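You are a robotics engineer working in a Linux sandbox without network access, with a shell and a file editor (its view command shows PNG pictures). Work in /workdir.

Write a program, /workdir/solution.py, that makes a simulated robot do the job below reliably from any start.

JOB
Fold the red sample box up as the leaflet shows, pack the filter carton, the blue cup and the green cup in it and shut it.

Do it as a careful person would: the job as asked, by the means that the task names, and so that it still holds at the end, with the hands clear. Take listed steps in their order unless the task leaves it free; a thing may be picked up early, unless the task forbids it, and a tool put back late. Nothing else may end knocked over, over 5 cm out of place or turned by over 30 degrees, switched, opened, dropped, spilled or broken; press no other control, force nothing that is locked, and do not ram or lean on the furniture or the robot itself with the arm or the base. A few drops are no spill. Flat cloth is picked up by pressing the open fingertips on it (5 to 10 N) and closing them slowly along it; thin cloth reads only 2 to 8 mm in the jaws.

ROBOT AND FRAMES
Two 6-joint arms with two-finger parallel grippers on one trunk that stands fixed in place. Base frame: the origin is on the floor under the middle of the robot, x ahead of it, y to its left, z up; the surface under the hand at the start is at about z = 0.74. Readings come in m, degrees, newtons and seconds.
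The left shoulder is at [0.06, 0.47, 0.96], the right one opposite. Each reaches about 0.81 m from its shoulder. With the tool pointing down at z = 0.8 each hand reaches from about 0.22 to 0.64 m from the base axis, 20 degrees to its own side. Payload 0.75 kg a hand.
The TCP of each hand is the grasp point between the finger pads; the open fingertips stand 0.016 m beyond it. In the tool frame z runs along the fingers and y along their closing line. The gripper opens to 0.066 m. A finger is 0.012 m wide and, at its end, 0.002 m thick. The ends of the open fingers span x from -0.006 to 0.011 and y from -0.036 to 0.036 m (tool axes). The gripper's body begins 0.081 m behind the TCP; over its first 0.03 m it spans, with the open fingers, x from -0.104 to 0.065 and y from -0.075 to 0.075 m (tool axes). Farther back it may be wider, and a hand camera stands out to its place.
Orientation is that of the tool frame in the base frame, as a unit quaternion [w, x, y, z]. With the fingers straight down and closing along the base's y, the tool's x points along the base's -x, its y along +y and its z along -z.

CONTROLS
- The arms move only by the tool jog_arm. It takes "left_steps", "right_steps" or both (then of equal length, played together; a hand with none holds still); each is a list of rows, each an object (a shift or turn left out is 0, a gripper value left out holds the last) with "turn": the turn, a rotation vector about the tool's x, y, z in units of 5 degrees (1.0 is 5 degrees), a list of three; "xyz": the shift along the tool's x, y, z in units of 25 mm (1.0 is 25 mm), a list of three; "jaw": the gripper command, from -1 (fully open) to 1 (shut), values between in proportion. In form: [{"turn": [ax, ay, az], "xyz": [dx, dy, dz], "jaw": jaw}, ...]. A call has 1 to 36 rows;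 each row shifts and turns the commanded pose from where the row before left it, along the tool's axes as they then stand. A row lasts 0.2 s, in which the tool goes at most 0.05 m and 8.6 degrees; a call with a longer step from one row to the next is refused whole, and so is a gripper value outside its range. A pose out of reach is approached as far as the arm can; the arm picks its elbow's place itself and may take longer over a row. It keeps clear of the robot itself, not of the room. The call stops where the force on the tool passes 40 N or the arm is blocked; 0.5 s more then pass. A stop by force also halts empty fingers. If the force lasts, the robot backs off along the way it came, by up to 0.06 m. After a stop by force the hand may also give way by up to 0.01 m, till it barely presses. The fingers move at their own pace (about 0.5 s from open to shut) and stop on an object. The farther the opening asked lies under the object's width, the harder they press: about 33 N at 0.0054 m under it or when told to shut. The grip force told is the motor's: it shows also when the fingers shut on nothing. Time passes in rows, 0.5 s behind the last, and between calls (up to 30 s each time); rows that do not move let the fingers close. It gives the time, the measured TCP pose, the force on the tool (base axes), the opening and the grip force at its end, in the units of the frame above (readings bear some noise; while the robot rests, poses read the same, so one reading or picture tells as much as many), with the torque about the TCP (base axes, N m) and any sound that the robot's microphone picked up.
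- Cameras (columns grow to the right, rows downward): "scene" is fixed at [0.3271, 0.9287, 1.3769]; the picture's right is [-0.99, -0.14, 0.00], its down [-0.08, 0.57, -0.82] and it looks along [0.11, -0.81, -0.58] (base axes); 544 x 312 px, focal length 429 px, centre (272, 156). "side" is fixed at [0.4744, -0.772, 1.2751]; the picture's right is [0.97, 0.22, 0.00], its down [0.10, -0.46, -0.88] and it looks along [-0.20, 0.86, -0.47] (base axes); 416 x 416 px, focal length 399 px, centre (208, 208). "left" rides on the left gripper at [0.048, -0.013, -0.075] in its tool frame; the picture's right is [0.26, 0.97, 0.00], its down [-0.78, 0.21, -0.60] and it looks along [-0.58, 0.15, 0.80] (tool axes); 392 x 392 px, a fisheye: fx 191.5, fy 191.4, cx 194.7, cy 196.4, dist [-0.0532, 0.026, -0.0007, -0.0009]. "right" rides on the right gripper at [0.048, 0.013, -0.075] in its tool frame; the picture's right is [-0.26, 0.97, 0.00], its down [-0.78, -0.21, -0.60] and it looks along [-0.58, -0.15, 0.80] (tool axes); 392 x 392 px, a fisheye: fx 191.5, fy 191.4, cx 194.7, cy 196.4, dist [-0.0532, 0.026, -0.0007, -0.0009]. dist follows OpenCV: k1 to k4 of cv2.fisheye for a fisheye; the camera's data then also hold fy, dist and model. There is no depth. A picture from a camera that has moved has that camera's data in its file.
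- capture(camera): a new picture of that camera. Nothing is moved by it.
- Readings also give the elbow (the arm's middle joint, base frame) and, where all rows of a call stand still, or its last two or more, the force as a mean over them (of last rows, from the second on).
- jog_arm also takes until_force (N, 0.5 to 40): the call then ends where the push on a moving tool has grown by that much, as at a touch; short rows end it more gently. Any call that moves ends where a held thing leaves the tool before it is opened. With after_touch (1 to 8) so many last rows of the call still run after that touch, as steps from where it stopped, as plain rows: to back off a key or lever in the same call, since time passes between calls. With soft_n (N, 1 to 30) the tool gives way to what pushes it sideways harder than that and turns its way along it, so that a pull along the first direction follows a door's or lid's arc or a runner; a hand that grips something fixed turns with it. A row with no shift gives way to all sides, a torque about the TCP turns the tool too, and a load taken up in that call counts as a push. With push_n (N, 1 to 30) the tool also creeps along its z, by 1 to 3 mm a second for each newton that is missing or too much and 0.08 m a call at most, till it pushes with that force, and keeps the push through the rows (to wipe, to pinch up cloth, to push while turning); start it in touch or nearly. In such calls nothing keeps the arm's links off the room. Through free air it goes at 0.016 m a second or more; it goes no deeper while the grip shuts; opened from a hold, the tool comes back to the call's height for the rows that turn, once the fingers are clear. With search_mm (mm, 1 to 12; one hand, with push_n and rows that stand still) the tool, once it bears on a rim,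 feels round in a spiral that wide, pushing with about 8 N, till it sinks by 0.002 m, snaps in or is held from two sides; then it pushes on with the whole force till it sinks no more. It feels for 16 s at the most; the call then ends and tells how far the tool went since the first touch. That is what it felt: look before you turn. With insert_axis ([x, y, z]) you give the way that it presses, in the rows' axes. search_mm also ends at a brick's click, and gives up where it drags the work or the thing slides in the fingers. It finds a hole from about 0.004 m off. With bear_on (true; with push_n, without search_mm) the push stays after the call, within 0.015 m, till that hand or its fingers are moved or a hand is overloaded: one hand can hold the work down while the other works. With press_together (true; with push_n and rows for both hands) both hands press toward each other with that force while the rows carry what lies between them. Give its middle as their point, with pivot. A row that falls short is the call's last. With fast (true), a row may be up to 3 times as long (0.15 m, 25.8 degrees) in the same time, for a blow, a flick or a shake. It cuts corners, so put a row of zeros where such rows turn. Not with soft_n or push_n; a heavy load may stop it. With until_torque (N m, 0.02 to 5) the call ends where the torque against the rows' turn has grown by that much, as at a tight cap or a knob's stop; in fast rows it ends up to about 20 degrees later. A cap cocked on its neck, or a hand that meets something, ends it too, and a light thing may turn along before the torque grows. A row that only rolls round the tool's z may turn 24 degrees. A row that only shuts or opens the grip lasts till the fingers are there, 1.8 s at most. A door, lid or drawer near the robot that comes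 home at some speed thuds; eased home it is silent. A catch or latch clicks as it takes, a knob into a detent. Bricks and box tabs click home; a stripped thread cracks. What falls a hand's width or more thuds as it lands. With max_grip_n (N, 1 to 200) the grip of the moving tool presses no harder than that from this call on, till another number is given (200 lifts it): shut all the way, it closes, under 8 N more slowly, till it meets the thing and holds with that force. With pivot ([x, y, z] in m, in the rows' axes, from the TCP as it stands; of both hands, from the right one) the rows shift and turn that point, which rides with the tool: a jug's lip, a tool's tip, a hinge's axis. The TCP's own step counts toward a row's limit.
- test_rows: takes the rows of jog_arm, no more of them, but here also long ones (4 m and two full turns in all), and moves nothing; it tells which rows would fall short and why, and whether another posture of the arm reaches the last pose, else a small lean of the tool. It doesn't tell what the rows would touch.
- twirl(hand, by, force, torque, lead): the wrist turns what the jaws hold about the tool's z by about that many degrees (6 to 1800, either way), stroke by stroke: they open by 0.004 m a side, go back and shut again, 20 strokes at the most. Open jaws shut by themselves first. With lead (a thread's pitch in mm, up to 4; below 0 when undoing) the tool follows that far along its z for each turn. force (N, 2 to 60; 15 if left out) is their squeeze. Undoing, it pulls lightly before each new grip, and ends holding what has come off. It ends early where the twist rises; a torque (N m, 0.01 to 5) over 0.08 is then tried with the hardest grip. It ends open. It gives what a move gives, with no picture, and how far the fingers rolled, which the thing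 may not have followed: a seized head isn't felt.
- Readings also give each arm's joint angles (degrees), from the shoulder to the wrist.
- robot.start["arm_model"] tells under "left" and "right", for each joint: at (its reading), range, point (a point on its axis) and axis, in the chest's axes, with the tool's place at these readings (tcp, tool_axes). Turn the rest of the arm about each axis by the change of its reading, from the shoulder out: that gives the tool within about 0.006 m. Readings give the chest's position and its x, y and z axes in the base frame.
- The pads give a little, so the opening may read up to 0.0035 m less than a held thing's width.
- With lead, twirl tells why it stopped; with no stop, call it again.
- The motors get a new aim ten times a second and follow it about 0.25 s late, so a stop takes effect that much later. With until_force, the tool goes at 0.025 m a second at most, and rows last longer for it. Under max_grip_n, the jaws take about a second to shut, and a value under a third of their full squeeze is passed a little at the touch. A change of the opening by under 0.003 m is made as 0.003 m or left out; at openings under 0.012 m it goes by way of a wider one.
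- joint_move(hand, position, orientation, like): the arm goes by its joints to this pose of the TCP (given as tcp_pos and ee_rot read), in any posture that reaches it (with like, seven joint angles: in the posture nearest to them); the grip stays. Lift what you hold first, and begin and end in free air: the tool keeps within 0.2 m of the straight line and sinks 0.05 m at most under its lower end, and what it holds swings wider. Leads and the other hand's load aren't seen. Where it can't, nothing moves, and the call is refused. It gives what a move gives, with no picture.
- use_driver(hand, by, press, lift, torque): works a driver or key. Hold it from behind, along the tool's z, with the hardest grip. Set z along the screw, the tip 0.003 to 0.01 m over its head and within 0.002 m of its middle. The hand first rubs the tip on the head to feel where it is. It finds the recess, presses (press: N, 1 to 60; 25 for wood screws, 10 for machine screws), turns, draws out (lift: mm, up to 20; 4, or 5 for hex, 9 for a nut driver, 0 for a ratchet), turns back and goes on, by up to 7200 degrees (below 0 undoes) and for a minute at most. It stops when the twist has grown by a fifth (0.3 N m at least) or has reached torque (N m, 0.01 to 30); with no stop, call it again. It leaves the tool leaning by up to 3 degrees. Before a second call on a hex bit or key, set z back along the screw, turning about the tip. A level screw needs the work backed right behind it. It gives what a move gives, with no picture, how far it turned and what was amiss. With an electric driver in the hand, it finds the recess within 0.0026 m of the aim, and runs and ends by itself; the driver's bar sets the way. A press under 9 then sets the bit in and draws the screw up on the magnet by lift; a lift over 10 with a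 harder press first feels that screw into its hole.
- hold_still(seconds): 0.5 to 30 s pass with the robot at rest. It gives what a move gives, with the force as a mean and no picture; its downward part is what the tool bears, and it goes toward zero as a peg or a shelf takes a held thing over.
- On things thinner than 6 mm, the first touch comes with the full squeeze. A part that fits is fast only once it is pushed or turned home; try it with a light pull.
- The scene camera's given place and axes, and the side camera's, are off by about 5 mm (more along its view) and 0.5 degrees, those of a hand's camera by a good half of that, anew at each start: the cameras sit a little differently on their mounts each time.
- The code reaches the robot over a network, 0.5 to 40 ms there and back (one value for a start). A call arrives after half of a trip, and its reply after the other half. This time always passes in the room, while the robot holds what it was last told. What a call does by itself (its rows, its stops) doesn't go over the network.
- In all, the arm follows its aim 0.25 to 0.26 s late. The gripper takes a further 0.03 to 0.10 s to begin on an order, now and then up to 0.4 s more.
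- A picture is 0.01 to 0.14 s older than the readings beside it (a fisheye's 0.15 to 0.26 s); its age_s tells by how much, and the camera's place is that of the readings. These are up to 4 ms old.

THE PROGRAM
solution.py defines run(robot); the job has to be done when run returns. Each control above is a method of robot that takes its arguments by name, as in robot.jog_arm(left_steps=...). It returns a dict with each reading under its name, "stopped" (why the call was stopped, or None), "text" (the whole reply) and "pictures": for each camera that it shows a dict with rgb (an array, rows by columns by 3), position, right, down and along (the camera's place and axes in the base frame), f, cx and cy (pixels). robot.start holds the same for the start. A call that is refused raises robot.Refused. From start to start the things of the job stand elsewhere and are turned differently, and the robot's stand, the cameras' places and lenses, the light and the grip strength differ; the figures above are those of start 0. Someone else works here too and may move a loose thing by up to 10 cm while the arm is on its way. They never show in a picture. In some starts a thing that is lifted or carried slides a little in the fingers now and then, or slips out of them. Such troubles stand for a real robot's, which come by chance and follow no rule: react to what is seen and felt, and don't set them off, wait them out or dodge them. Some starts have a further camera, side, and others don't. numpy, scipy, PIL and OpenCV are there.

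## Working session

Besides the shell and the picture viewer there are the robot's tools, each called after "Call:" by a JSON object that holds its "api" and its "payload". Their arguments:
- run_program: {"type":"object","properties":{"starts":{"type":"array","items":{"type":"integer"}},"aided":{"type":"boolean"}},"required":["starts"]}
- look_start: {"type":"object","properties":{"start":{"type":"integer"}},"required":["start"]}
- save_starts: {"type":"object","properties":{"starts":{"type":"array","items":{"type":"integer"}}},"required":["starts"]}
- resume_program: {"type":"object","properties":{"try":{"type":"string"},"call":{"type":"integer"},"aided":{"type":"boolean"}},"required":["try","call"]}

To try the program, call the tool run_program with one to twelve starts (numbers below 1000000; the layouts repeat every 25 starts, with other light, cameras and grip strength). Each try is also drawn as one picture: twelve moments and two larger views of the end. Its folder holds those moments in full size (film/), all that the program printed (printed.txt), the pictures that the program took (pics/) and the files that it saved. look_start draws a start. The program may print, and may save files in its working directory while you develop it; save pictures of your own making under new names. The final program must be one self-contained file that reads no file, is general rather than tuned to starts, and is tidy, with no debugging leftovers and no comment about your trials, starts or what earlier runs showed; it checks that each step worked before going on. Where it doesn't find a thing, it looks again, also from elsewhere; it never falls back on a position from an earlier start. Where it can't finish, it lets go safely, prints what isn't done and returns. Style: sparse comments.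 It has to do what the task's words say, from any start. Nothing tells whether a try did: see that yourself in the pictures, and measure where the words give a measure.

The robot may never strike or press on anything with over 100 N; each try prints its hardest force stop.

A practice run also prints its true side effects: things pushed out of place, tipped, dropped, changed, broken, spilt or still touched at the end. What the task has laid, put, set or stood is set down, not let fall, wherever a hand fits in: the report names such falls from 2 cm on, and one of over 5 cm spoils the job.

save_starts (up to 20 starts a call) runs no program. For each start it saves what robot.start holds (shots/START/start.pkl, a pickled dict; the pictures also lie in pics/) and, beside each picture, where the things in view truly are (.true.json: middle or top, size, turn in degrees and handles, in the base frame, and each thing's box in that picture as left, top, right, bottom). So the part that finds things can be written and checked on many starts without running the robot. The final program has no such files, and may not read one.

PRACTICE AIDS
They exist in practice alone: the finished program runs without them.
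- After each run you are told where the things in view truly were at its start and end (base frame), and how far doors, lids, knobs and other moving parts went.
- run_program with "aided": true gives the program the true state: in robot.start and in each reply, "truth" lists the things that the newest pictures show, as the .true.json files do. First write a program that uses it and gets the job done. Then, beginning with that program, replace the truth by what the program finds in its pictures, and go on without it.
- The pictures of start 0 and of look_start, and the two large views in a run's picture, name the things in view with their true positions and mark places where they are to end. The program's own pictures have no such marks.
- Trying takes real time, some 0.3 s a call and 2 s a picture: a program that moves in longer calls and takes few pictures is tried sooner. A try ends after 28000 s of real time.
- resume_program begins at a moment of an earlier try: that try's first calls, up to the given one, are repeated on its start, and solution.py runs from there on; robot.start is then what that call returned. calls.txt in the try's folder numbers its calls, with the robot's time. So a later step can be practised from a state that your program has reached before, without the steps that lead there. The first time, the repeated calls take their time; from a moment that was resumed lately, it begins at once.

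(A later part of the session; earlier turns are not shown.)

```bash
cd /workdir && sed -n 420,880p /tmp/final_try.py
```

```text
        self.tcp = p - R @ self.at

    @property
    def point(self):
        return self.tcp + self.R @ self.at

    def shifted(self, shift, push=(0, 0, 0)):
        return Way(self.point + shift, self.R, self.at, push, self.gap)

    def swung(self, hinge, turn):
        return Way(hinge + rot(turn) @ (self.point - hinge), rot(turn) @ self.R, self.at, self.push, self.gap)


class Arm:
    def __init__(self, name, reply):
        self.name, self.side = name, SIGN[name]
        self.offsets = np.zeros(18)  # of the joints, the shoulder's place and turn, the camera's place and turn
        self.gap, self.middle, self.holding, self.carrying = OPEN, SAG.copy(), None, False
        self.read(reply)
        p, R = forward(self.side, self.q)
        camera = Camera(reply['pictures'][name])
        self.mount = vec(48.1, -12.8 * self.side, -74.9), R.T @ camera.R
        self.restart()

    def read(self, reply):
        turn = Rotation.from_quat(np.roll(reply[self.name + '_ee_rot'], -1)).as_matrix()
        self.q = inverse(self.side, np.array(reply[self.name + '_tcp_pos']) * 1000, turn)
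        self.readings, self.force = reply[self.name + '_joint angles'], np.array(reply[self.name + '_force'])
        self.width = reply[self.name + '_gripper_width'] * 1000

    def restart(self):
        self.sent, self.aim = self.q, self.q
        self.heading, self.run, self.push, self.at = np.zeros(6), np.zeros(6), np.zeros(3), np.zeros(3)

    def pose(self, q=None, offsets=None):
        """Where the TCP truly is at these joint readings."""
        o = self.offsets if offsets is None else offsets
        p, R = forward(self.side, (self.q if q is None else q) + o[:6])
        lean, pivot = rot(o[9:12]), shoulder(self.side)
        return lean @ (p - pivot) + pivot + o[6:9], lean @ R

    def joints(self, p, R):
        o = self.offsets
        lean, pivot = rot(o[9:12]), shoulder(self.side)
        return inverse(self.side, (p - pivot - o[6:9]) @ lean + pivot, lean.T @ R) - o[:6]

    def camera_pose(self, q=None, offsets=None):
        o = self.offsets if offsets is None else offsets
        p, R = self.pose(q, o)
        return p + R @ (self.mount[0] + o[12:15]), R @ rot(o[15:]) @ self.mount[1]

    def where(self, at):
        p, R = self.pose()
        return p + R @ at

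    def body(self, q):
        p, R = self.pose(q)
        return p + hull(self.gap) @ R.T

    def row(self, q, gap, push=np.zeros(3), at=np.zeros(3)):
        """The next row toward joint readings q, led by what friction, sag and the push will take off it."""
        step, self.aim, self.gap, self.push, self.at = q - self.aim, q, gap, push, at
        self.heading = np.clip(self.heading + step / 0.08, -1, 1)
        self.run = np.where(self.run * step >= 0, self.run + step, step)
        torque = np.degrees(jacobian(self.side, q, at)[:3].T @ push) / 1000
        p0, R0 = forward(self.side, self.sent)
        self.sent = q + DEAD_BAND * self.heading - self.middle + GIVE * torque
        p, R = forward(self.side, self.sent)
        return {'xyz': (R0.T @ (p - p0) / 25).tolist(), 'turn': (rotvec(R0.T @ R) / 5).tolist(),
                'jaw': float(1 - 2 * self.gap / OPEN)}

    def learn(self):
        """After a move through free air: where the joints come to rest beside their aim."""
        rest = np.clip(self.q - self.sent + DEAD_BAND * self.heading, SAG - 1, SAG + 1)
        self.middle += 0.3 * (rest - self.middle) * (abs(self.run) > 0.5)

    def correct(self):
        """Leads the joints on that rest beside their aim, and lets friction hold the others."""
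        miss = self.q - self.aim
        off = abs(miss) > CLOSE_ENOUGH
        self.middle = np.clip(self.middle + miss * off * 0.35, SAG - 1, SAG + 1)
        self.heading = -np.sign(miss) * off

    def fit_fingers(self, cameras):
        """The camera's shift on its mount, from where the open fingers stand in its pictures."""
        light = np.percentile([c.rgb.max(2) for c in cameras], 75, axis=0).astype(np.float32)
        dark = -np.log(cv2.GaussianBlur(light, (0, 0), 0.7) + 10)
        camera = copy.copy(cameras[0])
        camera.p, camera.R = self.mount
        points, ways, out = [], [], []
        for flip in (vec(1, 1, 1), vec(1, -1, 1)):
            for (a, b), side in FINGER_EDGES:
                points += list(np.linspace(a, b, 8) * flip)
                ways += [unit(np.subtract(b, a)) * flip] * 8
                out += [side * flip] * 8
        points, ways, out = np.array(points), np.array(ways), np.array(out)
        shifts = np.stack(np.meshgrid(*[np.arange(-9, 9.1, 1.5)] * 3), -1).reshape(-1, 1, 3)
        pixels, n = camera.project(points - shifts), normals(camera, points, ways, out)[1]
        contrast = np.clip(sample(dark, pixels - 2 * n) - sample(dark, pixels + 2 * n), 0, 0.5)
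        move = np.r_[shifts[contrast.sum(1).argmax(), 0], 0, 0, 0]
        for reach in (4, 3, 2):
            pixels, n = normals(camera, points, ways, out, move)
            edge, drop = find_drops(dark, pixels, n, reach)
            move, firmness = robust_step(lambda m: ((camera.project(points, m) - edge) * n).sum(1)[drop > 0.15],
                                         move, reach / 4, vec(3, 3, 3, 0.3, 0.3, 0.3))
        return move, firmness


def apart(a, b):
    """The room between two grippers, each given as TCP, axes and opening."""
    room = np.inf
    for (p, R, gap), (other, turn, opening) in ((a, b), (b, a)):
        points = (other + hull(opening) @ turn.T - p) @ R
        jaws = [((-w, -gap / 2 - d, low), (w, gap / 2 + d, high)) for w, d, low, high in ((28, 28, -70, -20), (17, 17, -20, 16))]
        room = min(room, *(block_distance(points, *np.array(block)).min() for block in [*BLOCKS, *jaws]))
    return room - 6


def slack(q):
    """How many degrees the joints are inside their comfortable range."""
    return min(q[2] - 32, 150 - q[2], 130 - abs(q[3]), q[4] - 14, 118 - q[4], 168 - abs(q[5]), 64 - q[1])


def weights(firmness, slack):
    """Turns an error into standard deviations, given how firmly it was measured and the model's own slack."""
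    return np.linalg.cholesky(np.linalg.inv(np.linalg.inv(firmness + 1e-6 * np.eye(6)) + np.diag(slack ** 2))).T


OFFSET_SIZES = 2 * vec(0.7, 0.5, 0.5, 3, 3, 3, 3, 3, 2, 0.25, 0.25, 0.01, 3, 3, 3, 0.3, 0.3, 0.3)


def fit_arms(arms, views, fingers, pose):
    """Fits the arms' offsets and the blank's pose to views: (arm, readings, camera in the box frame, weights)."""
    def residual(x):
        offsets, box = dict(zip(arms, x[:36].reshape(2, 18))), Box(*pose + x[36:])
        out = [W @ (offsets[arm][12:] - move) for arm, (move, W) in fingers.items()]
        for arm, q, (p, R), W in views:
            cp, cR = arm.camera_pose(q, offsets[arm])
            out.append(W @ np.r_[cp - box.world(p), rotvec(cR @ (box.R @ R).T)])
        return np.concatenate(out)
    x = np.r_[arms[0].offsets, arms[1].offsets, 0, 0, 0]
    for scale in (20, 6, 2):
        x, _ = robust_step(residual, x, scale, np.r_[OFFSET_SIZES, OFFSET_SIZES, 50, 50, 50], 2)
    arms[0].offsets, arms[1].offsets = x[:36].reshape(2, 18)
    return pose + x[36:], np.linalg.norm(residual(x)[12:].reshape(-1, 6), axis=1)


# ---------------------------------------------------------------- the table from above

CELL = 5.0
GROUND = np.stack([*np.mgrid[0:900:CELL, -650:650:CELL], np.full((180, 260), TABLE)], -1)


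def ground_view(camera):
    """The picture laid on the table's plane, and where it shows that plane rather than the dark robot."""
    pixels = camera.project(GROUND).astype(np.float32)
    rgb = cv2.remap(cv2.GaussianBlur(camera.rgb, (0, 0), 0.8), pixels[..., 0], pixels[..., 1], cv2.INTER_LINEAR)
    shown = camera.covers(pixels)
    middle = shown & (abs(GROUND[..., 0] - 450) < 200) & (abs(GROUND[..., 1] + 50) < 350)
    if middle.sum() < 100:
        return rgb, shown & False
    return rgb, shown & (rgb.max(2) > 0.5 * np.percentile(rgb.max(2)[middle], 70))


def tints(rgb):
    """Red over green and green over blue, as logarithms."""
    f = np.log(rgb.astype(np.float32) + 8)
    return f[..., :2] - f[..., 1:]


def map_obstacles(cameras, box, items):
    """For each cell, the distance to whatever large thing no picture shows to be bare table."""
    beside = box.distance(GROUND)
    free = (beside < 12) | (GROUND[..., 0] < 290) | (GROUND[..., 1] > 430) | (GROUND[..., 1] < -300)
    for item in items:
        free |= item.distance(GROUND) < 20
    near = np.zeros_like(free)
    for camera in sorted(cameras, key=lambda c: c.dist is None):
        rgb, shown = ground_view(camera)
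        ring = shown & (beside > 20) & (beside < 120) & (GROUND[..., 0] > 260)
        if ring.sum() > 300:
            like = np.linalg.norm(tints(rgb) - np.median(tints(rgb)[ring], 0), axis=-1) < 0.09
            free |= binary_opening(like & shown, np.ones((4, 4))) & ~(near & (camera.dist is None))
            near |= shown & (camera.dist is not None)
    patches = label(binary_opening(~free, np.ones((3, 3))))[0]
    return distance_transform_edt((patches == 0) | (np.bincount(patches.ravel()) < 400)[patches]) * CELL


# ---------------------------------------------------------------- following the box

def panel_sides(outline):
    """Outward normals of a panel's sides, and how far out each lies."""
    out = unit(np.roll(outline, -1, 0) - outline) @ [[0, 1], [-1, 0]]
    out *= np.sign(((outline - outline.mean(0)) * out).sum(1, keepdims=True))
    return out, (out * outline).sum(1)


def panel_edges():
    """Points round each flat panel: its number, their place, direction and outward normal, and which are cut."""
    parts = []
    for number, (_, _, _, outline) in enumerate(PANELS.values()):
        points, ways = along(np.c_[outline, np.full(len(outline), CARD / 2)], 8, closed=True)
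        out = np.cross(Z, ways)
        out *= np.sign(((points[:, :2] - outline.mean(0)) * out[:, :2]).sum(1, keepdims=True))
        cut = ~np.any([((points + out)[:, :2] @ n.T < limit).all(1) for n, limit in SIDES], axis=0)
        parts.append((np.full(len(points), number), points, ways, out, cut))
    return map(np.concatenate, zip(*parts))


def panel_faces():
    """Points spread over the flat panels: their panel's number and their place."""
    points = np.mgrid[-160:272:20, -130:131:20].reshape(2, -1).T
    owner, index = np.nonzero([(points @ out.T < limit).all(1) for out, limit in SIDES])
    return owner, np.c_[points[index], np.full(len(index), CARD / 2)]


def folded(frames, owner, points):
    return np.einsum('nij,nj->ni', frames[0][owner], points) + frames[1][owner]


SIDES = [panel_sides(panel[3]) for panel in PANELS.values()]
OWNER, EDGE, EDGE_WAY, EDGE_OUT, CUT = panel_edges()
FACES, CREASES = panel_faces(), list(PANELS)[1:]


class Sight:
    """A picture, and the edges of the box at which its red should end."""

    def __init__(self, camera):
        self.camera, self.red, light = camera, redness(camera.rgb), camera.rgb.max(2)
        self.vote = np.where(self.red > 0.15, 1.0, -1.0 * (light > 0.6 * np.percentile(light, 70)))
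        self.vote *= camera.covers(np.stack(np.indices(light.shape)[::-1], -1))

    def votes(self, points):
        """1 where a point is seen as red, -1 where it is not, 0 where the dark robot may hide it."""
        pixels = self.camera.project(points)
        return sample(self.vote, pixels) * self.camera.covers(pixels)

    def depth(self, frames, rays):
        nearest = np.full(rays.shape[:-1], np.inf)
        for R, t, (out, limit) in zip(*frames, SIDES):
            origin, way = (self.camera.p - t) @ R, rays @ R
            far = (CARD / 2 - origin[2]) / (way[..., 2] + 1e-9)
            hit = ((origin[:2] + far[..., None] * way[..., :2]) @ out.T < limit).all(-1) & (far > 0)
            nearest = np.where(hit, np.minimum(nearest, far), nearest)
        return nearest

    def edges(self, box):
        """The edge points that show: panel, flat place, pixel, outward normal, pixels for each mm, and if red lies beyond."""
        camera, frames = self.camera, box.stacked()
        R, points = frames[0][OWNER], folded(frames, OWNER, EDGE)
        ways, out = (np.einsum('nij,nj->ni', R, v) for v in (EDGE_WAY, EDGE_OUT))
        far = np.linalg.norm(camera.p - points, axis=1)
        back = (camera.p - points) / far[:, None]
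        face = np.sign((back * R[..., 2]).sum(1, keepdims=True)) * CARD / 2
        pixels, n = normals(camera, points + face * R[..., 2], ways, out)
        scale = camera.f[0] / far
        step = n * np.maximum(2, 3 * scale)[:, None]
        inset = points - 2 * out - camera.p
        own, inside, outside = self.depth(frames, np.array([unit(inset), *camera.rays(np.array([pixels - step, pixels + step]))]))
        shown = (own > np.linalg.norm(inset, axis=1) - 1) & np.isfinite(inside) & camera.covers(pixels, 6)
        shown &= np.isinf(outside) | CUT & ((back * out).sum(1) * scale > 0.15)
        return [a[shown] for a in (OWNER, EDGE + face * Z, pixels, n, scale, np.isfinite(outside))]

    def evidence(self, pixels, n, reach):
        """For each edge point: 1 where red ends within reach, below 0 where it does not, 0 where no red is seen."""
        spots = pixels[..., None, :] + (n * reach[:, None])[:, None] * np.linspace(-1, 1, 7)[:, None]
        red = sample(self.red, spots)
        drop = np.clip((red[..., :2].max(-1) - red[..., 1:].min(-1) - 0.04) / 0.08, 0, 1)
        return (1.6 * drop - 0.6) * (red[..., :2].max(-1) > 0.15)

    def support(self, box, scale):
        """How much red the box covers and how many of its cut edges show inside it; scale is pixels for each mm."""
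        outlines = self.camera.project(folded(box.stacked(), OWNER, EDGE))
        cover = np.zeros(self.red.shape, np.uint8)
        for number in range(len(PANELS)):
            cv2.fillPoly(cover, [np.int32(outlines[OWNER == number].clip(-2000, 2000) * 8)], 1, shift=3)
        _, _, pixels, n, scales, within = self.edges(box)
        cuts = self.evidence(pixels, n, 1.5 + 3.5 * scales) * within * np.minimum(scales, 1)
        return self.vote[cover > 0].sum() / (40 * max(scale, 0.6) ** 2) + cuts.sum()


def search_pose(sights, box, reach):
    """The pose within reach of the present one that lays most of the box on red."""
    points, pose = box.local(folded(box.stacked(), *FACES)), box.pose
    for span in (reach, reach / 4, reach / 16):
        steps = np.linspace(-1, 1, 13)
        shifts = pose[:2] + np.stack(np.meshgrid(steps, steps), -1).reshape(-1, 2) * span[:2]
        yaws = pose[2] + steps * span[2]
        places = np.c_[shifts, np.full(len(shifts), TABLE)][:, None]
        scores = np.array([sum(sight.votes(places + points @ rz(yaw).T).sum(1) for sight in sights) for yaw in yaws])
        turn, shift = np.unravel_index(scores.argmax(), scores.shape)
        pose = np.r_[shifts[shift], yaws[turn]]
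    return pose


def scan_angle(sights, box, name, span):
    """Sets a crease to the angle that the pictures support best."""
    held = box.angles[name]
    step = {'back': 2, 'lid': 2.5, 'front': 4}.get(name, 6)
    scales = [sight.camera.f[0] / np.linalg.norm(box.point(name, 30) - sight.camera.p) for sight in sights]
    scores = {}
    for angle in held + step * np.arange(-int(min(span, held + 12) / step), min(span, 98 - held) / step):
        box.angles[name] = angle
        scores[angle] = sum(s.support(box, scale) for s, scale in zip(sights, scales)) - 0.15 * min(abs(angle - held), 24)
    box.angles[name] = max(scores, key=scores.get, default=held)


def refine(sights, box, unsure, slacks):
    """Fits pose and unsure angles to the edges, the other angles and each camera being a little off as well.

    Returns how many edge points fit and how many do not."""
    pose, angles = box.pose.copy(), vec(*(box.angles[name] for name in CREASES))
    free = np.array([name in unsure for name in CREASES])
    prior = np.r_[8, 8, 3, np.where(free, 5, 1.5),
                  np.ravel([np.repeat((0.6, 0.03) if s.camera.dist is None else (0.8, 0.3), 3) for s in sights])]
    x = np.zeros(len(prior))

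    def set_box(shift, turns):
        box.pose, box.angles = pose + shift, dict(zip(PANELS, [0, *angles + turns]))
        return box.stacked()

    def residual(x):
        frames = set_box(x[:3], x[3:17])
        return np.concatenate([((sight.camera.project(folded(frames, owner, flat), move) - edge) * n).sum(1) / spread
                               for sight, move, (owner, flat, edge, n, spread) in zip(sights, x[17:].reshape(-1, 6), matches)])
    for slack in slacks:
        set_box(x[:3], x[3:17])
        matches, count = [], 0
        for sight in sights:
            owner, flat, pixels, n, scale, _ = sight.edges(box)
            reach = np.minimum(1.5 + slack * scale, 25)
            edge, drop = find_drops(sight.red, pixels, n, reach)
            weight = sight.evidence(pixels, n, reach)
            good = (weight > 0) & (drop > 0.05)
            count += (weight != 0).sum()
            matches.append((owner[good], flat[good], edge[good], n[good], (0.4 + 0.25 * slack * scale)[good]))
        x, _ = robust_step(residual, x, 1, prior, 2)
    fits = (abs(residual(x)) < 2).sum()
    set_box(x[:3], x[3:17] * free)
    return fits, count - fits


def track(sights, box, unsure, span):
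    refine(sights, box, unsure, (8, 4))
    for name in unsure:
        scan_angle(sights, box, name, span)
    return refine(sights, box, unsure, (4, 2, 1.5))


def follow(sights, box, unsure, span, guesses):
    """The box as the pictures show it, whether it has stayed or was moved; None if nothing fits.

    The unsure creases are sought within span of their angles, starting from each of the guesses."""
    best, found = -np.inf, None
    for angles in guesses:
        stayed = copy.deepcopy(box)
        stayed.angles.update(angles)
        moved = copy.deepcopy(stayed)
        moved.pose = search_pose(sights, stayed, vec(130, 130, 45))
        for trial, bonus in ((stayed, 8), (moved, 0)):
            fits, misses = track(sights, trial, unsure, span)
            if fits > max(40, 1.2 * misses) and fits - misses / 2 + bonus > best:
                best, found = fits - misses / 2 + bonus, trial
    return found


# ---------------------------------------------------------------- moving

PLATE = vec(-300, -700, 767), vec(186, 700, 843)
TALL = 270.0
ATTEMPTS = 5
ASTRAY = vec(0.9, 2.4, 1.7, 1.8, 1.5, 2.2)


class Stopped(Failed):
    pass


class Hands:
    """Both arms, what stands round them, and moves that keep clear of it."""

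    def __init__(self, robot):
        self.robot, self.sounds = robot, ''
        self.left, self.right = self.arms = [Arm(name, robot.start) for name in SIGN]
        self.box, self.items = Box(380, -60, 0), {name: Item(name) for name in SIZES}
        self.obstacles, self.in_hand, self.holder = None, None, self.left
        self.lens = {name: Camera(picture) for name, picture in robot.start['pictures'].items()}
        self.fixed = {name: np.zeros(6) for name in self.lens if name not in SIGN}  # each fixed camera's correction

    def other(self, arm):
        return self.left if arm is self.right else self.right

    def take(self, reply):
        for arm in self.arms:
            arm.read(reply)
        self.sounds += str(reply.get('heard') or '')
        return reply

    def wait(self, seconds):
        self.take(self.robot.hold_still(seconds=seconds))

    def picture(self, name):
        camera = Camera(self.robot.capture(camera=name)['pictures'][name])
        if name in SIGN:
            camera.p, camera.R = getattr(self, name).camera_pose()
        else:
            camera.move(self.fixed[name])
        return camera

    def pictures(self):
        self.wait(0.5)
        return [self.picture(name) for name in (*self.fixed, *SIGN)]

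    def send(self, steps, rest=0, **options):
        """Plays each arm's steps (joints, opening, push, point pushed with), then rest rows that stand still."""
        steps = {arm: s + [s[-1]] * rest for arm, s in steps.items()}
        done, count = 0, len(next(iter(steps.values())))
        for _ in range(30):
            rows = {arm.name + '_steps': [arm.row(*step) for step in s[done:done + 36]] for arm, s in steps.items()}
            reply = self.take(self.robot.jog_arm(**rows, **options))
            stopped = reply['stopped']
            if 'out of reach' in reply['text']:
                for arm in steps:
                    arm.restart()
                raise Stopped('a hand does not reach')
            if stopped:
                # A stop drops the commands of both arms. Card that gives way in the jaws causes one, too.
                steps = {arm: steps.get(arm) or [(arm.aim, arm.gap, arm.push, arm.at)] * count for arm in self.arms}
                for arm in self.arms:
                    arm.restart()
                if 'left the tool' not in stopped or any(arm.carrying for arm in self.arms):
                    break
            done += max(int(re.search(r'row (\d+)', stopped + ' row 1')[1]) - 1, 0) if stopped else 36
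            if done >= count:
                return
        raise Stopped(stopped)

    def move(self, paths, pace=12, rest=0):
        """Takes each arm straight through its list of ways, pace mm a row."""
        steps = {arm: [(arm.aim, arm.gap, arm.push)] for arm in paths}
        for ways in zip(*paths.values()):
            legs = [(arm, way, *arm.pose(steps[arm][-1][0]), *steps[arm][-1][1:3]) for arm, way in zip(paths, ways)]
            n = max(max(1, np.linalg.norm(way.tcp - p) / pace, np.linalg.norm(rotvec(R.T @ way.R)) / 5,
                        np.linalg.norm(way.push - push) / 4) for _, way, p, R, _, push in legs)
            for t in np.linspace(0, 1, int(np.ceil(n)) + 1)[1:]:
                for arm, way, p, R, gap, push in legs:
                    turn, point = R @ rot(rotvec(R.T @ way.R) * t), p + R @ way.at
                    q = arm.joints(point + (way.point - point) * t - turn @ way.at, turn)
                    opening = gap if way.gap is None else gap + (way.gap - gap) * t
                    steps[arm].append((q, opening, push + (way.push - push) * t, way.at))
        self.send({arm: s[1:] for arm, s in steps.items()}, rest)

    def grip(self, arm, gap, force=200):
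        self.send({arm: [(arm.aim, gap, arm.push, arm.at)]}, 2, max_grip_n=force)

    def settle(self, arm, within=1.0):
        for _ in range(4):
            if np.linalg.norm(arm.pose()[0] - arm.pose(arm.aim)[0]) < within:
                break
            arm.correct()
```

```bash
cd /workdir && sed -n 880,1320p /tmp/final_try.py
```

```text
            arm.correct()
            self.send({arm: [(arm.aim, arm.gap)]}, 1)

    def room_distance(self, points):
        near = block_distance(points, *PLATE)
        beside = map_coordinates(self.obstacles, ((points - GROUND[0, 0])[..., :2] / CELL).T, order=1, mode='nearest')
        near = np.minimum(near, np.maximum(beside.T, points[..., 2] - TABLE - TALL))
        for name, item in self.items.items():
            if name != self.in_hand:
                near = np.minimum(near, item.distance(points))
        return near

    def clearance(self, arm, q):
        points, other = arm.body(q), self.other(arm)
        return min(points[:, 2].min() - TABLE, self.room_distance(points).min(), self.box.distance(points).min(),
                   apart((*arm.pose(q), arm.gap), (*other.pose(other.aim), other.gap)))

    def travel(self, arm, way, rest=0):
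        """Through free air to a way, by the joints and over whatever lies between."""
        if way.gap is not None and way.gap < arm.gap:
            arm.gap = way.gap
        ends = [arm.pose(arm.aim), (way.tcp, way.R)]
        home = unit((shoulder(arm.side) - way.tcp) * [1, 1, 0])
        best, route = -np.inf, None
        for shift in (0 * Z, 40 * Z, 80 * Z, 140 * Z, 80 * Z + 80 * home, 200 * Z + 60 * home):
            stops = [arm.aim, *(arm.joints(p + shift, R) for p, R in ends), arm.joints(*ends[1])]
            path = np.vstack([np.linspace(a, b, 2 + int(self.rows_between(arm, a, b)))[1:]
                              for a, b in zip(stops, stops[1:]) if abs(b - a).max() > 1e-3] or [stops[-1]])
            room = np.array([self.clearance(arm, q) for q in [arm.aim, *path]])
            places = np.array([arm.pose(q)[0] for q in [arm.aim, *path]])
            need = np.minimum(*(room[end] + np.linalg.norm(places - places[end], axis=1) / 4 for end in (0, -1)))
            score = (room - np.minimum(need, 22)).min() - 5 * max(0, 15 - path[:, 2].min())
            if score > best:
                best, route = score, path
            if score > -2:
                break
        steps = [(q, arm.gap) for q in route]
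        if way.gap is not None and way.gap != arm.gap:
            steps += [(route[-1], way.gap)] * 3
        self.send({arm: steps}, rest)
        if (abs(arm.q - arm.aim) > ASTRAY).any():
            self.align(arm, arm.aim)
        elif way.tcp[2] < TABLE + 190:
            arm.learn()

    def align(self, arm, q):
        """Sets the arm's command anew: rows are relative, so one that fell short shifts all later ones."""
        p, R = forward(arm.side, q - arm.middle)
        self.take(self.robot.joint_move(hand=arm.name, position=(p / 1000).tolist(), like=arm.readings,
                                        orientation=np.roll(Rotation.from_matrix(R).as_quat(), 1).tolist()))
        arm.restart()
        arm.sent, arm.aim = q - arm.middle, q

    @staticmethod
    def rows_between(arm, a, b):
        v = np.array([jacobian(arm.side, q) @ (b - a) for q in (a, (a + b) / 2, b)])
        return max(np.linalg.norm(v[:, :3], axis=1).max() / 30, np.linalg.norm(v[:, 3:], axis=1).max() / 6.5,
                   abs(b - a).max() / 7)

    def park(self, arm):
        self.travel(arm, Way(vec(290, 310 * arm.side, 950), tool(-70 * arm.side, 22), gap=OPEN))

    def let_go(self):
        """Takes the hands off whatever they touch, the one that holds the box last; an item in the jaws is set down."""
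        for arm in self.arms:
            arm.restart()
        for arm in (self.other(self.holder), self.holder):
            p, R = arm.pose()
            if arm.carrying and arm.width > 25:
                with contextlib.suppress(Stopped):
                    self.move({arm: [Way(p + Z * (TABLE + 12 - arm.where(tip(0, 0))[2]), R)]}, 4)
            if arm.carrying:
                self.items[self.in_hand].pose, self.in_hand, arm.carrying = None, None, False
            self.grip(arm, min(max(arm.width + 12, 24), OPEN))
            p, R = arm.pose()
            self.move({arm: [Way(p - 45 * R[:, 2] + 10 * Z, R)]}, 8)
            self.park(arm)
            self.align(arm, arm.aim)

    def rate(self, arm, ways, beside=(), clear=False, floor=-np.inf):
        """The least room that the ways leave to the joints' limits, the surroundings, the other hand and (clear) the box."""
        joints = np.array([arm.joints(way.tcp, way.R) for way in ways])
        room = min(30, 2 * min(map(slack, joints)), 120 - abs(np.diff(joints, axis=0)).max(initial=0))
        for way in ways:
            if room > floor:
                gap = way.gap or 0.0
                points = way.tcp + hull(gap) @ way.R.T
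                room = min(room, self.room_distance(points).min(), points[hull(gap)[:, 2] < -40, 2].min() - TABLE,
                           *(apart((way.tcp, way.R, gap), (w.tcp, w.R, w.gap or 0.0)) for w in beside))
                if clear and way is ways[0]:
                    edges = folded(self.box.stacked(), OWNER, EDGE)
                    edges = edges[edges[:, 2] > way.point[2] + 8]
                    room = min(room, 2 * self.box.distance(points[points[:, 2] > way.point[2] + 15]).min(),
                               2 * tool_distance((edges - way.tcp) @ way.R, gap).min(initial=30))
        return room

    def choose(self, arm, plan, *options, beside=(), clear=False, enough=30):
        """Of the plan's options, each in order of preference, those that leave most room."""
        best, choice = -np.inf, None
        for index in sorted(itertools.product(*(range(len(o)) for o in options)), key=sum):
            values = [o[i] for o, i in zip(options, index)]
            if enough - sum(index) > best:
                room = min(enough, self.rate(arm, plan(*values), beside, clear, best + sum(index))) - sum(index)
                if room > best:
                    best, choice = room, values
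        return choice


# ---------------------------------------------------------------- looking

VIEWS = ((-50, 0, 0), (-75, 15, 70), (-50, 30, 110), (-30, 10, -40), (-85, 35, -90), (-85, 15, -130))


class Eyes(Hands):
    def view_of(self, arm, R, points, heights):
        """A clear pose, turned as R, from which the hand's camera sees most of the points."""
        camera = copy.copy(self.lens[arm.name])
        centre, best, choice = points.mean(0), -np.inf, None
        for dx, dy, z in itertools.product(range(-200, 121, 40), range(-80, 241, 40), heights):
            way = Way(vec(centre[0] + dx, centre[1] + dy * arm.side, TABLE + z), R, gap=OPEN)
            camera.p, camera.R = way.tcp + R @ arm.mount[0], R @ arm.mount[1]
            pixels = camera.project(points)
            seen = camera.covers(pixels, 15) & ((pixels[:, 1] < 140) | (abs(pixels[:, 0] - 195) < 60))
            score = (seen * np.minimum(1, 230 / np.linalg.norm(points - camera.p, axis=1)) ** 2).mean()
            if score > max(best, 0) and slack(arm.joints(way.tcp, R)) >= 0 and self.clearance(arm, arm.joints(way.tcp, R)) > 35:
                best, choice = score, way
        return choice

    def views(self, points, turns=VIEWS[:1], heights=(170, 210)):
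        """Each hand's pictures of the points, with its joint readings."""
        shots = []
        for arm in self.arms:
            for azimuth, tilt, roll in turns:
                way = self.view_of(arm, tool(azimuth * arm.side, tilt, roll * arm.side), points, heights)
                if way:
                    self.travel(arm, way, rest=3)
                    shots.append((arm, arm.q, self.picture(arm.name)))
            self.park(arm)
        return shots

    def look(self, *unsure, span=120, guesses=({},), more=()):
        """Updates the items, the box's pose and the unsure creases; returns how far the box was from where it was thought."""
        cameras = [*more, *self.pictures()]
        for name, item in self.items.items():
            item.locate(cameras, self.in_hand == name)
        box, seen = self.box, follow([Sight(camera) for camera in cameras], self.box, unsure, span, guesses)
        if seen is None:
            raise Failed('the box is not to be seen')
        change, box.pose, box.angles = seen.pose - box.pose, seen.pose, seen.angles
        return np.linalg.norm(change * (1, 1, 2))

    def check(self, *unsure):
        """A last look before touching the box."""
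        if self.look(*unsure, span=16) > 14:
            raise Failed('the box has moved')

    def seek(self, item):
        ring = np.c_[COMPASS.T * 120, np.full(24, TABLE)]
        for spot in (self.box.pose * (1, 1, 0), (430, -380, 0), (430, 240, 0)):
            if item.pose is None:
                item.locate([shot[2] for shot in self.views(ring + spot)])
        if item.pose is None:
            raise Failed(f'the {item.name} is not to be seen')

    def inspect(self, creases):
        """A thorough look from both sides, taking nothing for granted about the creases."""
        guesses = [{}] + [dict.fromkeys(creases, angle) for angle in (0.0, 50.0, 89.0) if creases]
        with contextlib.suppress(Failed):
            self.look(*creases, guesses=guesses)
        shots = self.views(folded(self.box.stacked(), *FACES), VIEWS[:2])
        self.look(*creases, guesses=guesses, more=[shot[2] for shot in shots])
        for item in self.items.values():
            self.seek(item)

    def find_blank(self, cameras):
        self.box.pose = search_pose([Sight(camera) for camera in cameras], Box(380, -60, 0), vec(220, 280, 80))
        self.obstacles = map_obstacles(cameras, self.box, self.items.values())

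    def calibrate(self, shots):
        """Fits the arms' errors and the blank's pose to the hands' pictures; tells whether they agree."""
        fingers = {}
        for arm in self.arms:
            cameras = [camera for a, _, camera in shots if a is arm]
            if len(cameras) < 3:
                return False
            move, firmness = arm.fit_fingers(cameras)
            fingers[arm] = move, weights(firmness, vec(0.4, 0.4, 0.4, 0.1, 0.1, 0.1))
        for search in (10, 3):
            views = []
            for arm, q, camera in shots:
                camera.p, camera.R = arm.camera_pose(q)
                found = sight_blank(camera, self.box, search)
                if found:
                    camera.move(found[0])
                    views.append((arm, q, (self.box.local(camera.p), self.box.R.T @ camera.R),
                                  weights(found[1], vec(0.4, 0.4, 0.4, 0.08, 0.08, 0.08))))
            self.box.pose, misfits = fit_arms(self.arms, views, fingers, self.box.pose)
        return all(sum(view[0] is arm and misfit < 6 for view, misfit in zip(views, misfits)) >= 3 for arm in self.arms)

    def align_cameras(self, before, after):
        """Corrects the fixed cameras by the blank's outline; tells whether it lay still between their pictures."""
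        rim, moves = self.box.world(RIM), {}
        for name, first, last in zip(self.fixed, before, after):
            found = [sight_blank(camera, self.box, 2, (1, 0.6)) for camera in (first, last)]
            if all(found):
                moves[name] = found[1][0]
                if abs(first.project(rim, found[0][0]) - last.project(rim, found[1][0])).mean() > 0.6:
                    return False
        if moves:
            self.fixed = moves
        return bool(moves)

    def survey(self):
        """Finds the flat blank and measures the errors of the arms and the cameras against its outline."""
        self.find_blank(self.lens.values())
        for arm in self.arms:
            self.align(arm, arm.q)
        for _ in range(ATTEMPTS):
            try:
                for arm in self.arms:
                    arm.offsets = np.zeros(18)
                    self.park(arm)
                before = self.pictures()
                self.find_blank(before)
                shots = self.views(self.box.world(RIM), VIEWS, (110, 150))
                if self.calibrate(shots) and self.align_cameras(before, self.pictures()):
                    break
            except Stopped:
                self.let_go()
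        else:
            raise Failed('the flat blank could not be measured')
        cameras = [shot[2] for shot in shots] + self.pictures()
        for item in self.items.values():
            item.locate(cameras)
        self.obstacles = map_obstacles(cameras, self.box, self.items.values())
        for item in self.items.values():
            self.seek(item)


# ---------------------------------------------------------------- ways of touching the box

LEANS = (-50, -75, -25, -100), (15, 25, 35, 45), (0, 90, -90)


def fingers(finger, gap):
    return np.vstack([finger_points(f, gap, 2) for f in ((finger,) if finger else (1, -1))])


def resting(point, R, finger=0, gap=0.0):
    """The way in which a fingertip stands on a level face at the point."""
    way = Way(point, R, tip(finger, gap), gap=gap)
    way.tcp[2] += point[2] - (way.tcp + fingers(finger, gap) @ R.T)[:, 2].min()
    return way


class Handling(Eyes):
    def turned(self, azimuth, tilt, roll=0, side=1):
        return tool(self.box.pose[2] + azimuth * side, tilt, roll * side)

    def against(self, name, angles, R, finger, gap, reach, slide=0.0, push=0.0):
        """The way in which a finger pushes on the outer face of a panel, or (push below 0) stays that far off it."""
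        turn, shift = self.box.frames(angles)[name]
        point = self.box.point(name, reach, slide, -CARD / 2, angles)
        way = Way(point, R, tip(finger, gap), turn[:, 2] * max(push, 0), float(gap))
        flat, outline = (way.tcp + fingers(finger, way.gap) @ R.T - shift) @ turn, PANELS[name][3]
        over = ((flat[:, :2] > outline.min(0)) & (flat[:, :2] < outline.max(0))).all(1)
        way.tcp -= turn[:, 2] * (flat[over, 2].max(initial=0) + max(-push, 0))
        return way

    def pinching(self, name, angles, reach, slide, lean, flip, above=0.0):
        """The way in which the jaws straddle a panel, pointing at its crease (lean 0) or along it (90)."""
        turn, way = self.box.frames(angles)[name][0], PANELS[name][2]
        c, s = cos_sin(lean)
        y, z = turn[:, 2] * flip, -turn @ (way * c + abs(np.cross(way, Z)) * s)
        return Way(self.box.point(name, reach, slide, above, angles), np.c_[np.cross(y, z), y, z], tip(0, 0))

    def wedge(self, back, lid, reach, turn, gap):
        """The way in which one fingertip bears on the lid while the jaws, turned off its plane, span the flap."""
        angles = {'back': back, 'lid': lid}
        outward, _, inward = self.box.frames(angles)['lid'][0].T
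        c, s = cos_sin(turn)
        y = inward * c + outward * s
        z = rot(y * -15) @ (inward * s - outward * c)
        return Way(self.box.point('lid', reach, -30, -CARD / 2, angles), np.c_[np.cross(y, z), y, z],
                   vec(4.5, -gap / 2, 16.2), gap=float(gap))

    def side_grip(self):
        return self.pinching(('side', -1), {('side', -1): max(self.box.angles['side', -1], 80)}, 28, 0, 0, -1)

    def front_grip(self):
        return self.pinching('front', {'front': 90}, 15, 50, 0, 1, 2.8)

    def pressing(self, arm, spots, beside=(), moves=(np.zeros(3),), leans=LEANS):
        """The way to press on one of the spots that leaves most room, also after these changes of the box's pose."""
        def plan(spot, azimuth, tilt, roll):
            R = tool(azimuth * arm.side, tilt, roll * arm.side)
            return [resting(Box(*self.box.pose + move).world(*spot), R) for move in moves]
        return plan(*self.choose(arm, plan, spots, *leans, beside=beside, clear=True))[0]

    def press(self, arm, way, force):
        arm.holding, self.holder = way, arm
        if way.point[2] < TABLE + 20:
            self.travel(arm, way.shifted(Z * 65))
            self.check()
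        else:
            self.travel(arm, way.shifted(Z * 25))
        self.move({arm: [way.shifted(Z * 3)]}, 10)
        self.settle(arm, 1.5)
        self.move({arm: [way.shifted(0, -Z * force)]}, 3)

    def release(self, *arms, height=40):
        ways = {arm: Way(*arm.pose(arm.aim)) for arm in arms}
        self.move({arm: [way, way.shifted(height * Z)] for arm, way in ways.items()}, 8)

    def clamp(self, arm, target, *unsure, depth=40, thick=1.8, gap=30.0):
        """Takes a panel between the jaws; target gives the way for the box as last seen."""
        for _ in range(3):
            before = target()
            before.gap = gap
            self.travel(arm, before.shifted(-depth * before.R[:, 2]))
            self.check(*unsure)
            way = target()
            if np.linalg.norm(way.tcp - before.tcp) < 15:
                break
        self.move({arm: [way.shifted((8 - depth) * way.R[:, 2]), way]}, 8)
        self.settle(arm)
        self.grip(arm, 0)
        if abs(arm.width - thick) > 1.3:
            raise Failed('the jaws missed the card')

    def unclamp(self, arm, depth=40, lean=0):
        self.grip(arm, 24)
        p, R = arm.pose(arm.aim)
        self.move({arm: [Way(p - depth * R[:, 2], rot(self.box.R @ Y * lean) @ R)]})

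    def slide(self, arm, grip, pose):
        """Slides the box to the pose by the wall in the jaws."""
        start, ways, self.holder = self.box.pose, [], arm
        for t in np.linspace(0, 1, 6)[1:]:
            self.box.pose = start + (pose - start) * t
            ways.append(grip())
        self.move({arm: ways}, 8)
        self.settle(arm)
        self.move({arm: [ways[-1].shifted(0, -5 * Z)]})
        self.look()


# ---------------------------------------------------------------- the job

# Where the box is worked on: within both arms' reach, with the lid turned away from the leaflet.
FOR_SIDES, FOR_FRONT = vec(327, -124, -3), vec(376, -90, -30)
FOR_EARS = vec(327, -106, 0), vec(326, -100, -4), vec(326, -88, -8), vec(326, -78, -11)
FOR_BACK, FOR_FAR_WING, FOR_FLAP = vec(335, -40, -50), vec(305, -30, -78), vec(345, -40, -38)
FOR_PACKING, FOR_LID = vec(332, -12, -17), vec(390, -50, -40)
ASIDE = {'left': ((340, 300), (310, 340), (380, 310)), 'right': ((320, -490), (410, -510), (490, -520), (310, -560))}
UPRIGHT = 88.0  # a side that leans out lifts its ears into the way of the wall top
PLACES = {'filter carton': (12, 45), 'blue cup': (-10, -2), 'green cup': (11, -53)}
# front wall, its tool's azimuth and tilt, reach and slide on the inner wall
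RAISING = ((12, -90, 50, 26, 75), (25, -80, 45, 28, 72), (40, -60, 38, 30, 66), (55, -40, 30, 33, 58),
           (70, -20, 24, 36, 50), (80, 0, 20, 37, 44), (90, 0, 20, 37, 44))
# front wall, wall top, inner wall, tool's tilt, opening, reach, push
ROLLING = ((70, 2, 2, 20, 54, 40, 2), (90, 9, 8, 20, 60, 40, 6), (90, 22, 12, 26, 60, 40, 6), (86, 42, 14, 33, 60, 39, 5),
           (84, 62, 16, 33, 60, 39, 4), (80, 80, 18, 33, 60, 39, 4), (80, 88, 20, 28, 60, 40, 4), (84, 89, 26, 19, 54, 41, 4),
           (87, 90, 32, 10, 48, 42, 4), (90, 95, 42, 0, 43, 43, 3), (90, 95, 50, 0, 38, 43, 3), (90, 95, 58, 0, 33, 43, 3),
           (90, 95, 64, 0, 28, 43, 3))


class Job(Handling):
    def lies_at(self, pose, within):
        return (abs(self.box.pose - pose) < within).all()

    def drag_blank(self):
        change = FOR_SIDES - self.box.pose
        moves = [change * share for share in ((0, 0, 0), (0, 0.5, 0.5), (0.3, 1, 1), (1, 1, 1))]
        ways = {}
        for arm in self.arms:
            self.park(arm)
        for arm in self.arms:
            spots = [(x, y * arm.side, CARD) for x, y in ((0, 110), (45, 110), (90, 110), (-45, 110), (135, 65), (0, 50), (-100, 55))]
            spots = [spot for spot in spots if self.box.distance(self.box.world(spot)) < 1][:4]
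            ways[arm] = self.pressing(arm, spots, list(ways.values()), moves)
            self.travel(arm, ways[arm].shifted(30 * Z))
        self.check()
        self.move({arm: [way.shifted(3 * Z), way.shifted(0, -9 * Z)] for arm, way in ways.items()}, 5)
        paths = {}
        for arm, way in ways.items():
            points = np.array([Box(*self.box.pose + move).world(self.box.local(way.point)) for move in moves])
            paths[arm] = [Way(b, way.R, way.at, 5 * unit(b - a) - 9 * Z) for a, b in zip(points, points[1:])]
        self.move(paths, 8)
        self.move({arm: [path[-1].shifted(path[-1].point - arm.where(path[-1].at), path[-1].push)]
                   for arm, path in paths.items()}, 4)
        self.box.pose = FOR_SIDES.copy()
        self.release(*self.arms, height=60)
        self.look()

    def hold_side(self, pose):
        self.park(self.left)
        self.clamp(self.right, self.side_grip, ('side', -1), gap=44.0)
        self.box.angles['side', -1] = UPRIGHT
        self.slide(self.right, self.side_grip, pose)

    def fetch(self, pose, within):
        if not self.lies_at(pose, within):
            self.hold_side(pose)
            self.unclamp(self.right)

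    def sweeping(self, arm, start):
        name, R = ('side', arm.side), self.turned(-90, 20, -90, arm.side)
        return [self.against(name, {name: a}, R, arm.side, 40, np.interp(a, (20, 60), (44, 40)), push=5)
                for a in (*np.linspace(start, 129, 8), 132, 135, 138, 141)]

    def prising(self, name, slide, flip):
        """Ways in which one fingertip stands just inside a crease, and the jaws span the flat panel and turn it up."""
        _, at, way, _ = PANELS[name]
        outward = self.box.R @ way
        level = np.c_[np.cross(outward * flip, -Z), outward * flip, -Z]
        foot = self.box.world(at + abs(np.cross(way, Z)) * slide - 4 * way + Z * CARD / 2)
        return [Way(foot, rot(np.cross(outward, Z) * turn) @ level, vec(5, -flip * 29, 16.2), gap=56.0)
                for turn in (-2.8, -2, -1, 1, 4, 8, 13, 22, 37)]

    def prise(self, name):
        """Lifts a side off the table by the friction of a finger on its cut edge."""
        arm = self.right
        option = self.choose(arm, lambda *o: self.prising(name, *o), (0, -25, 25), (1, -1))
        self.park(self.left)
        self.travel(arm, self.prising(name, *option)[0].shifted(25 * Z))
        self.check()
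        ways = self.prising(name, *option)
        self.move({arm: [ways[0].shifted(4 * Z)]}, 6)
        self.settle(arm)
        self.move({arm: [ways[0].shifted(0, -12 * Z)]}, 3)
        force = np.clip(40 - arm.force[2], 14, 19)
        self.grip(arm, 0, 9)
        ways[0].gap = None
        self.move({arm: [ways[0].shifted(0, -force * Z)]})
        self.grip(arm, 0, 17)
        # A flat side lies against the very tip of the finger and would slip off in the last turn.
        for way, most in zip(ways[1:-1 if self.box.angles[name] < 5 else None], (19, 19, 19, 19, 19, 18, 16, 16)):
            way.gap = None
            self.move({arm: [way.shifted(0, -min(force, most) * Z)]})
            if arm.width < 40:
```

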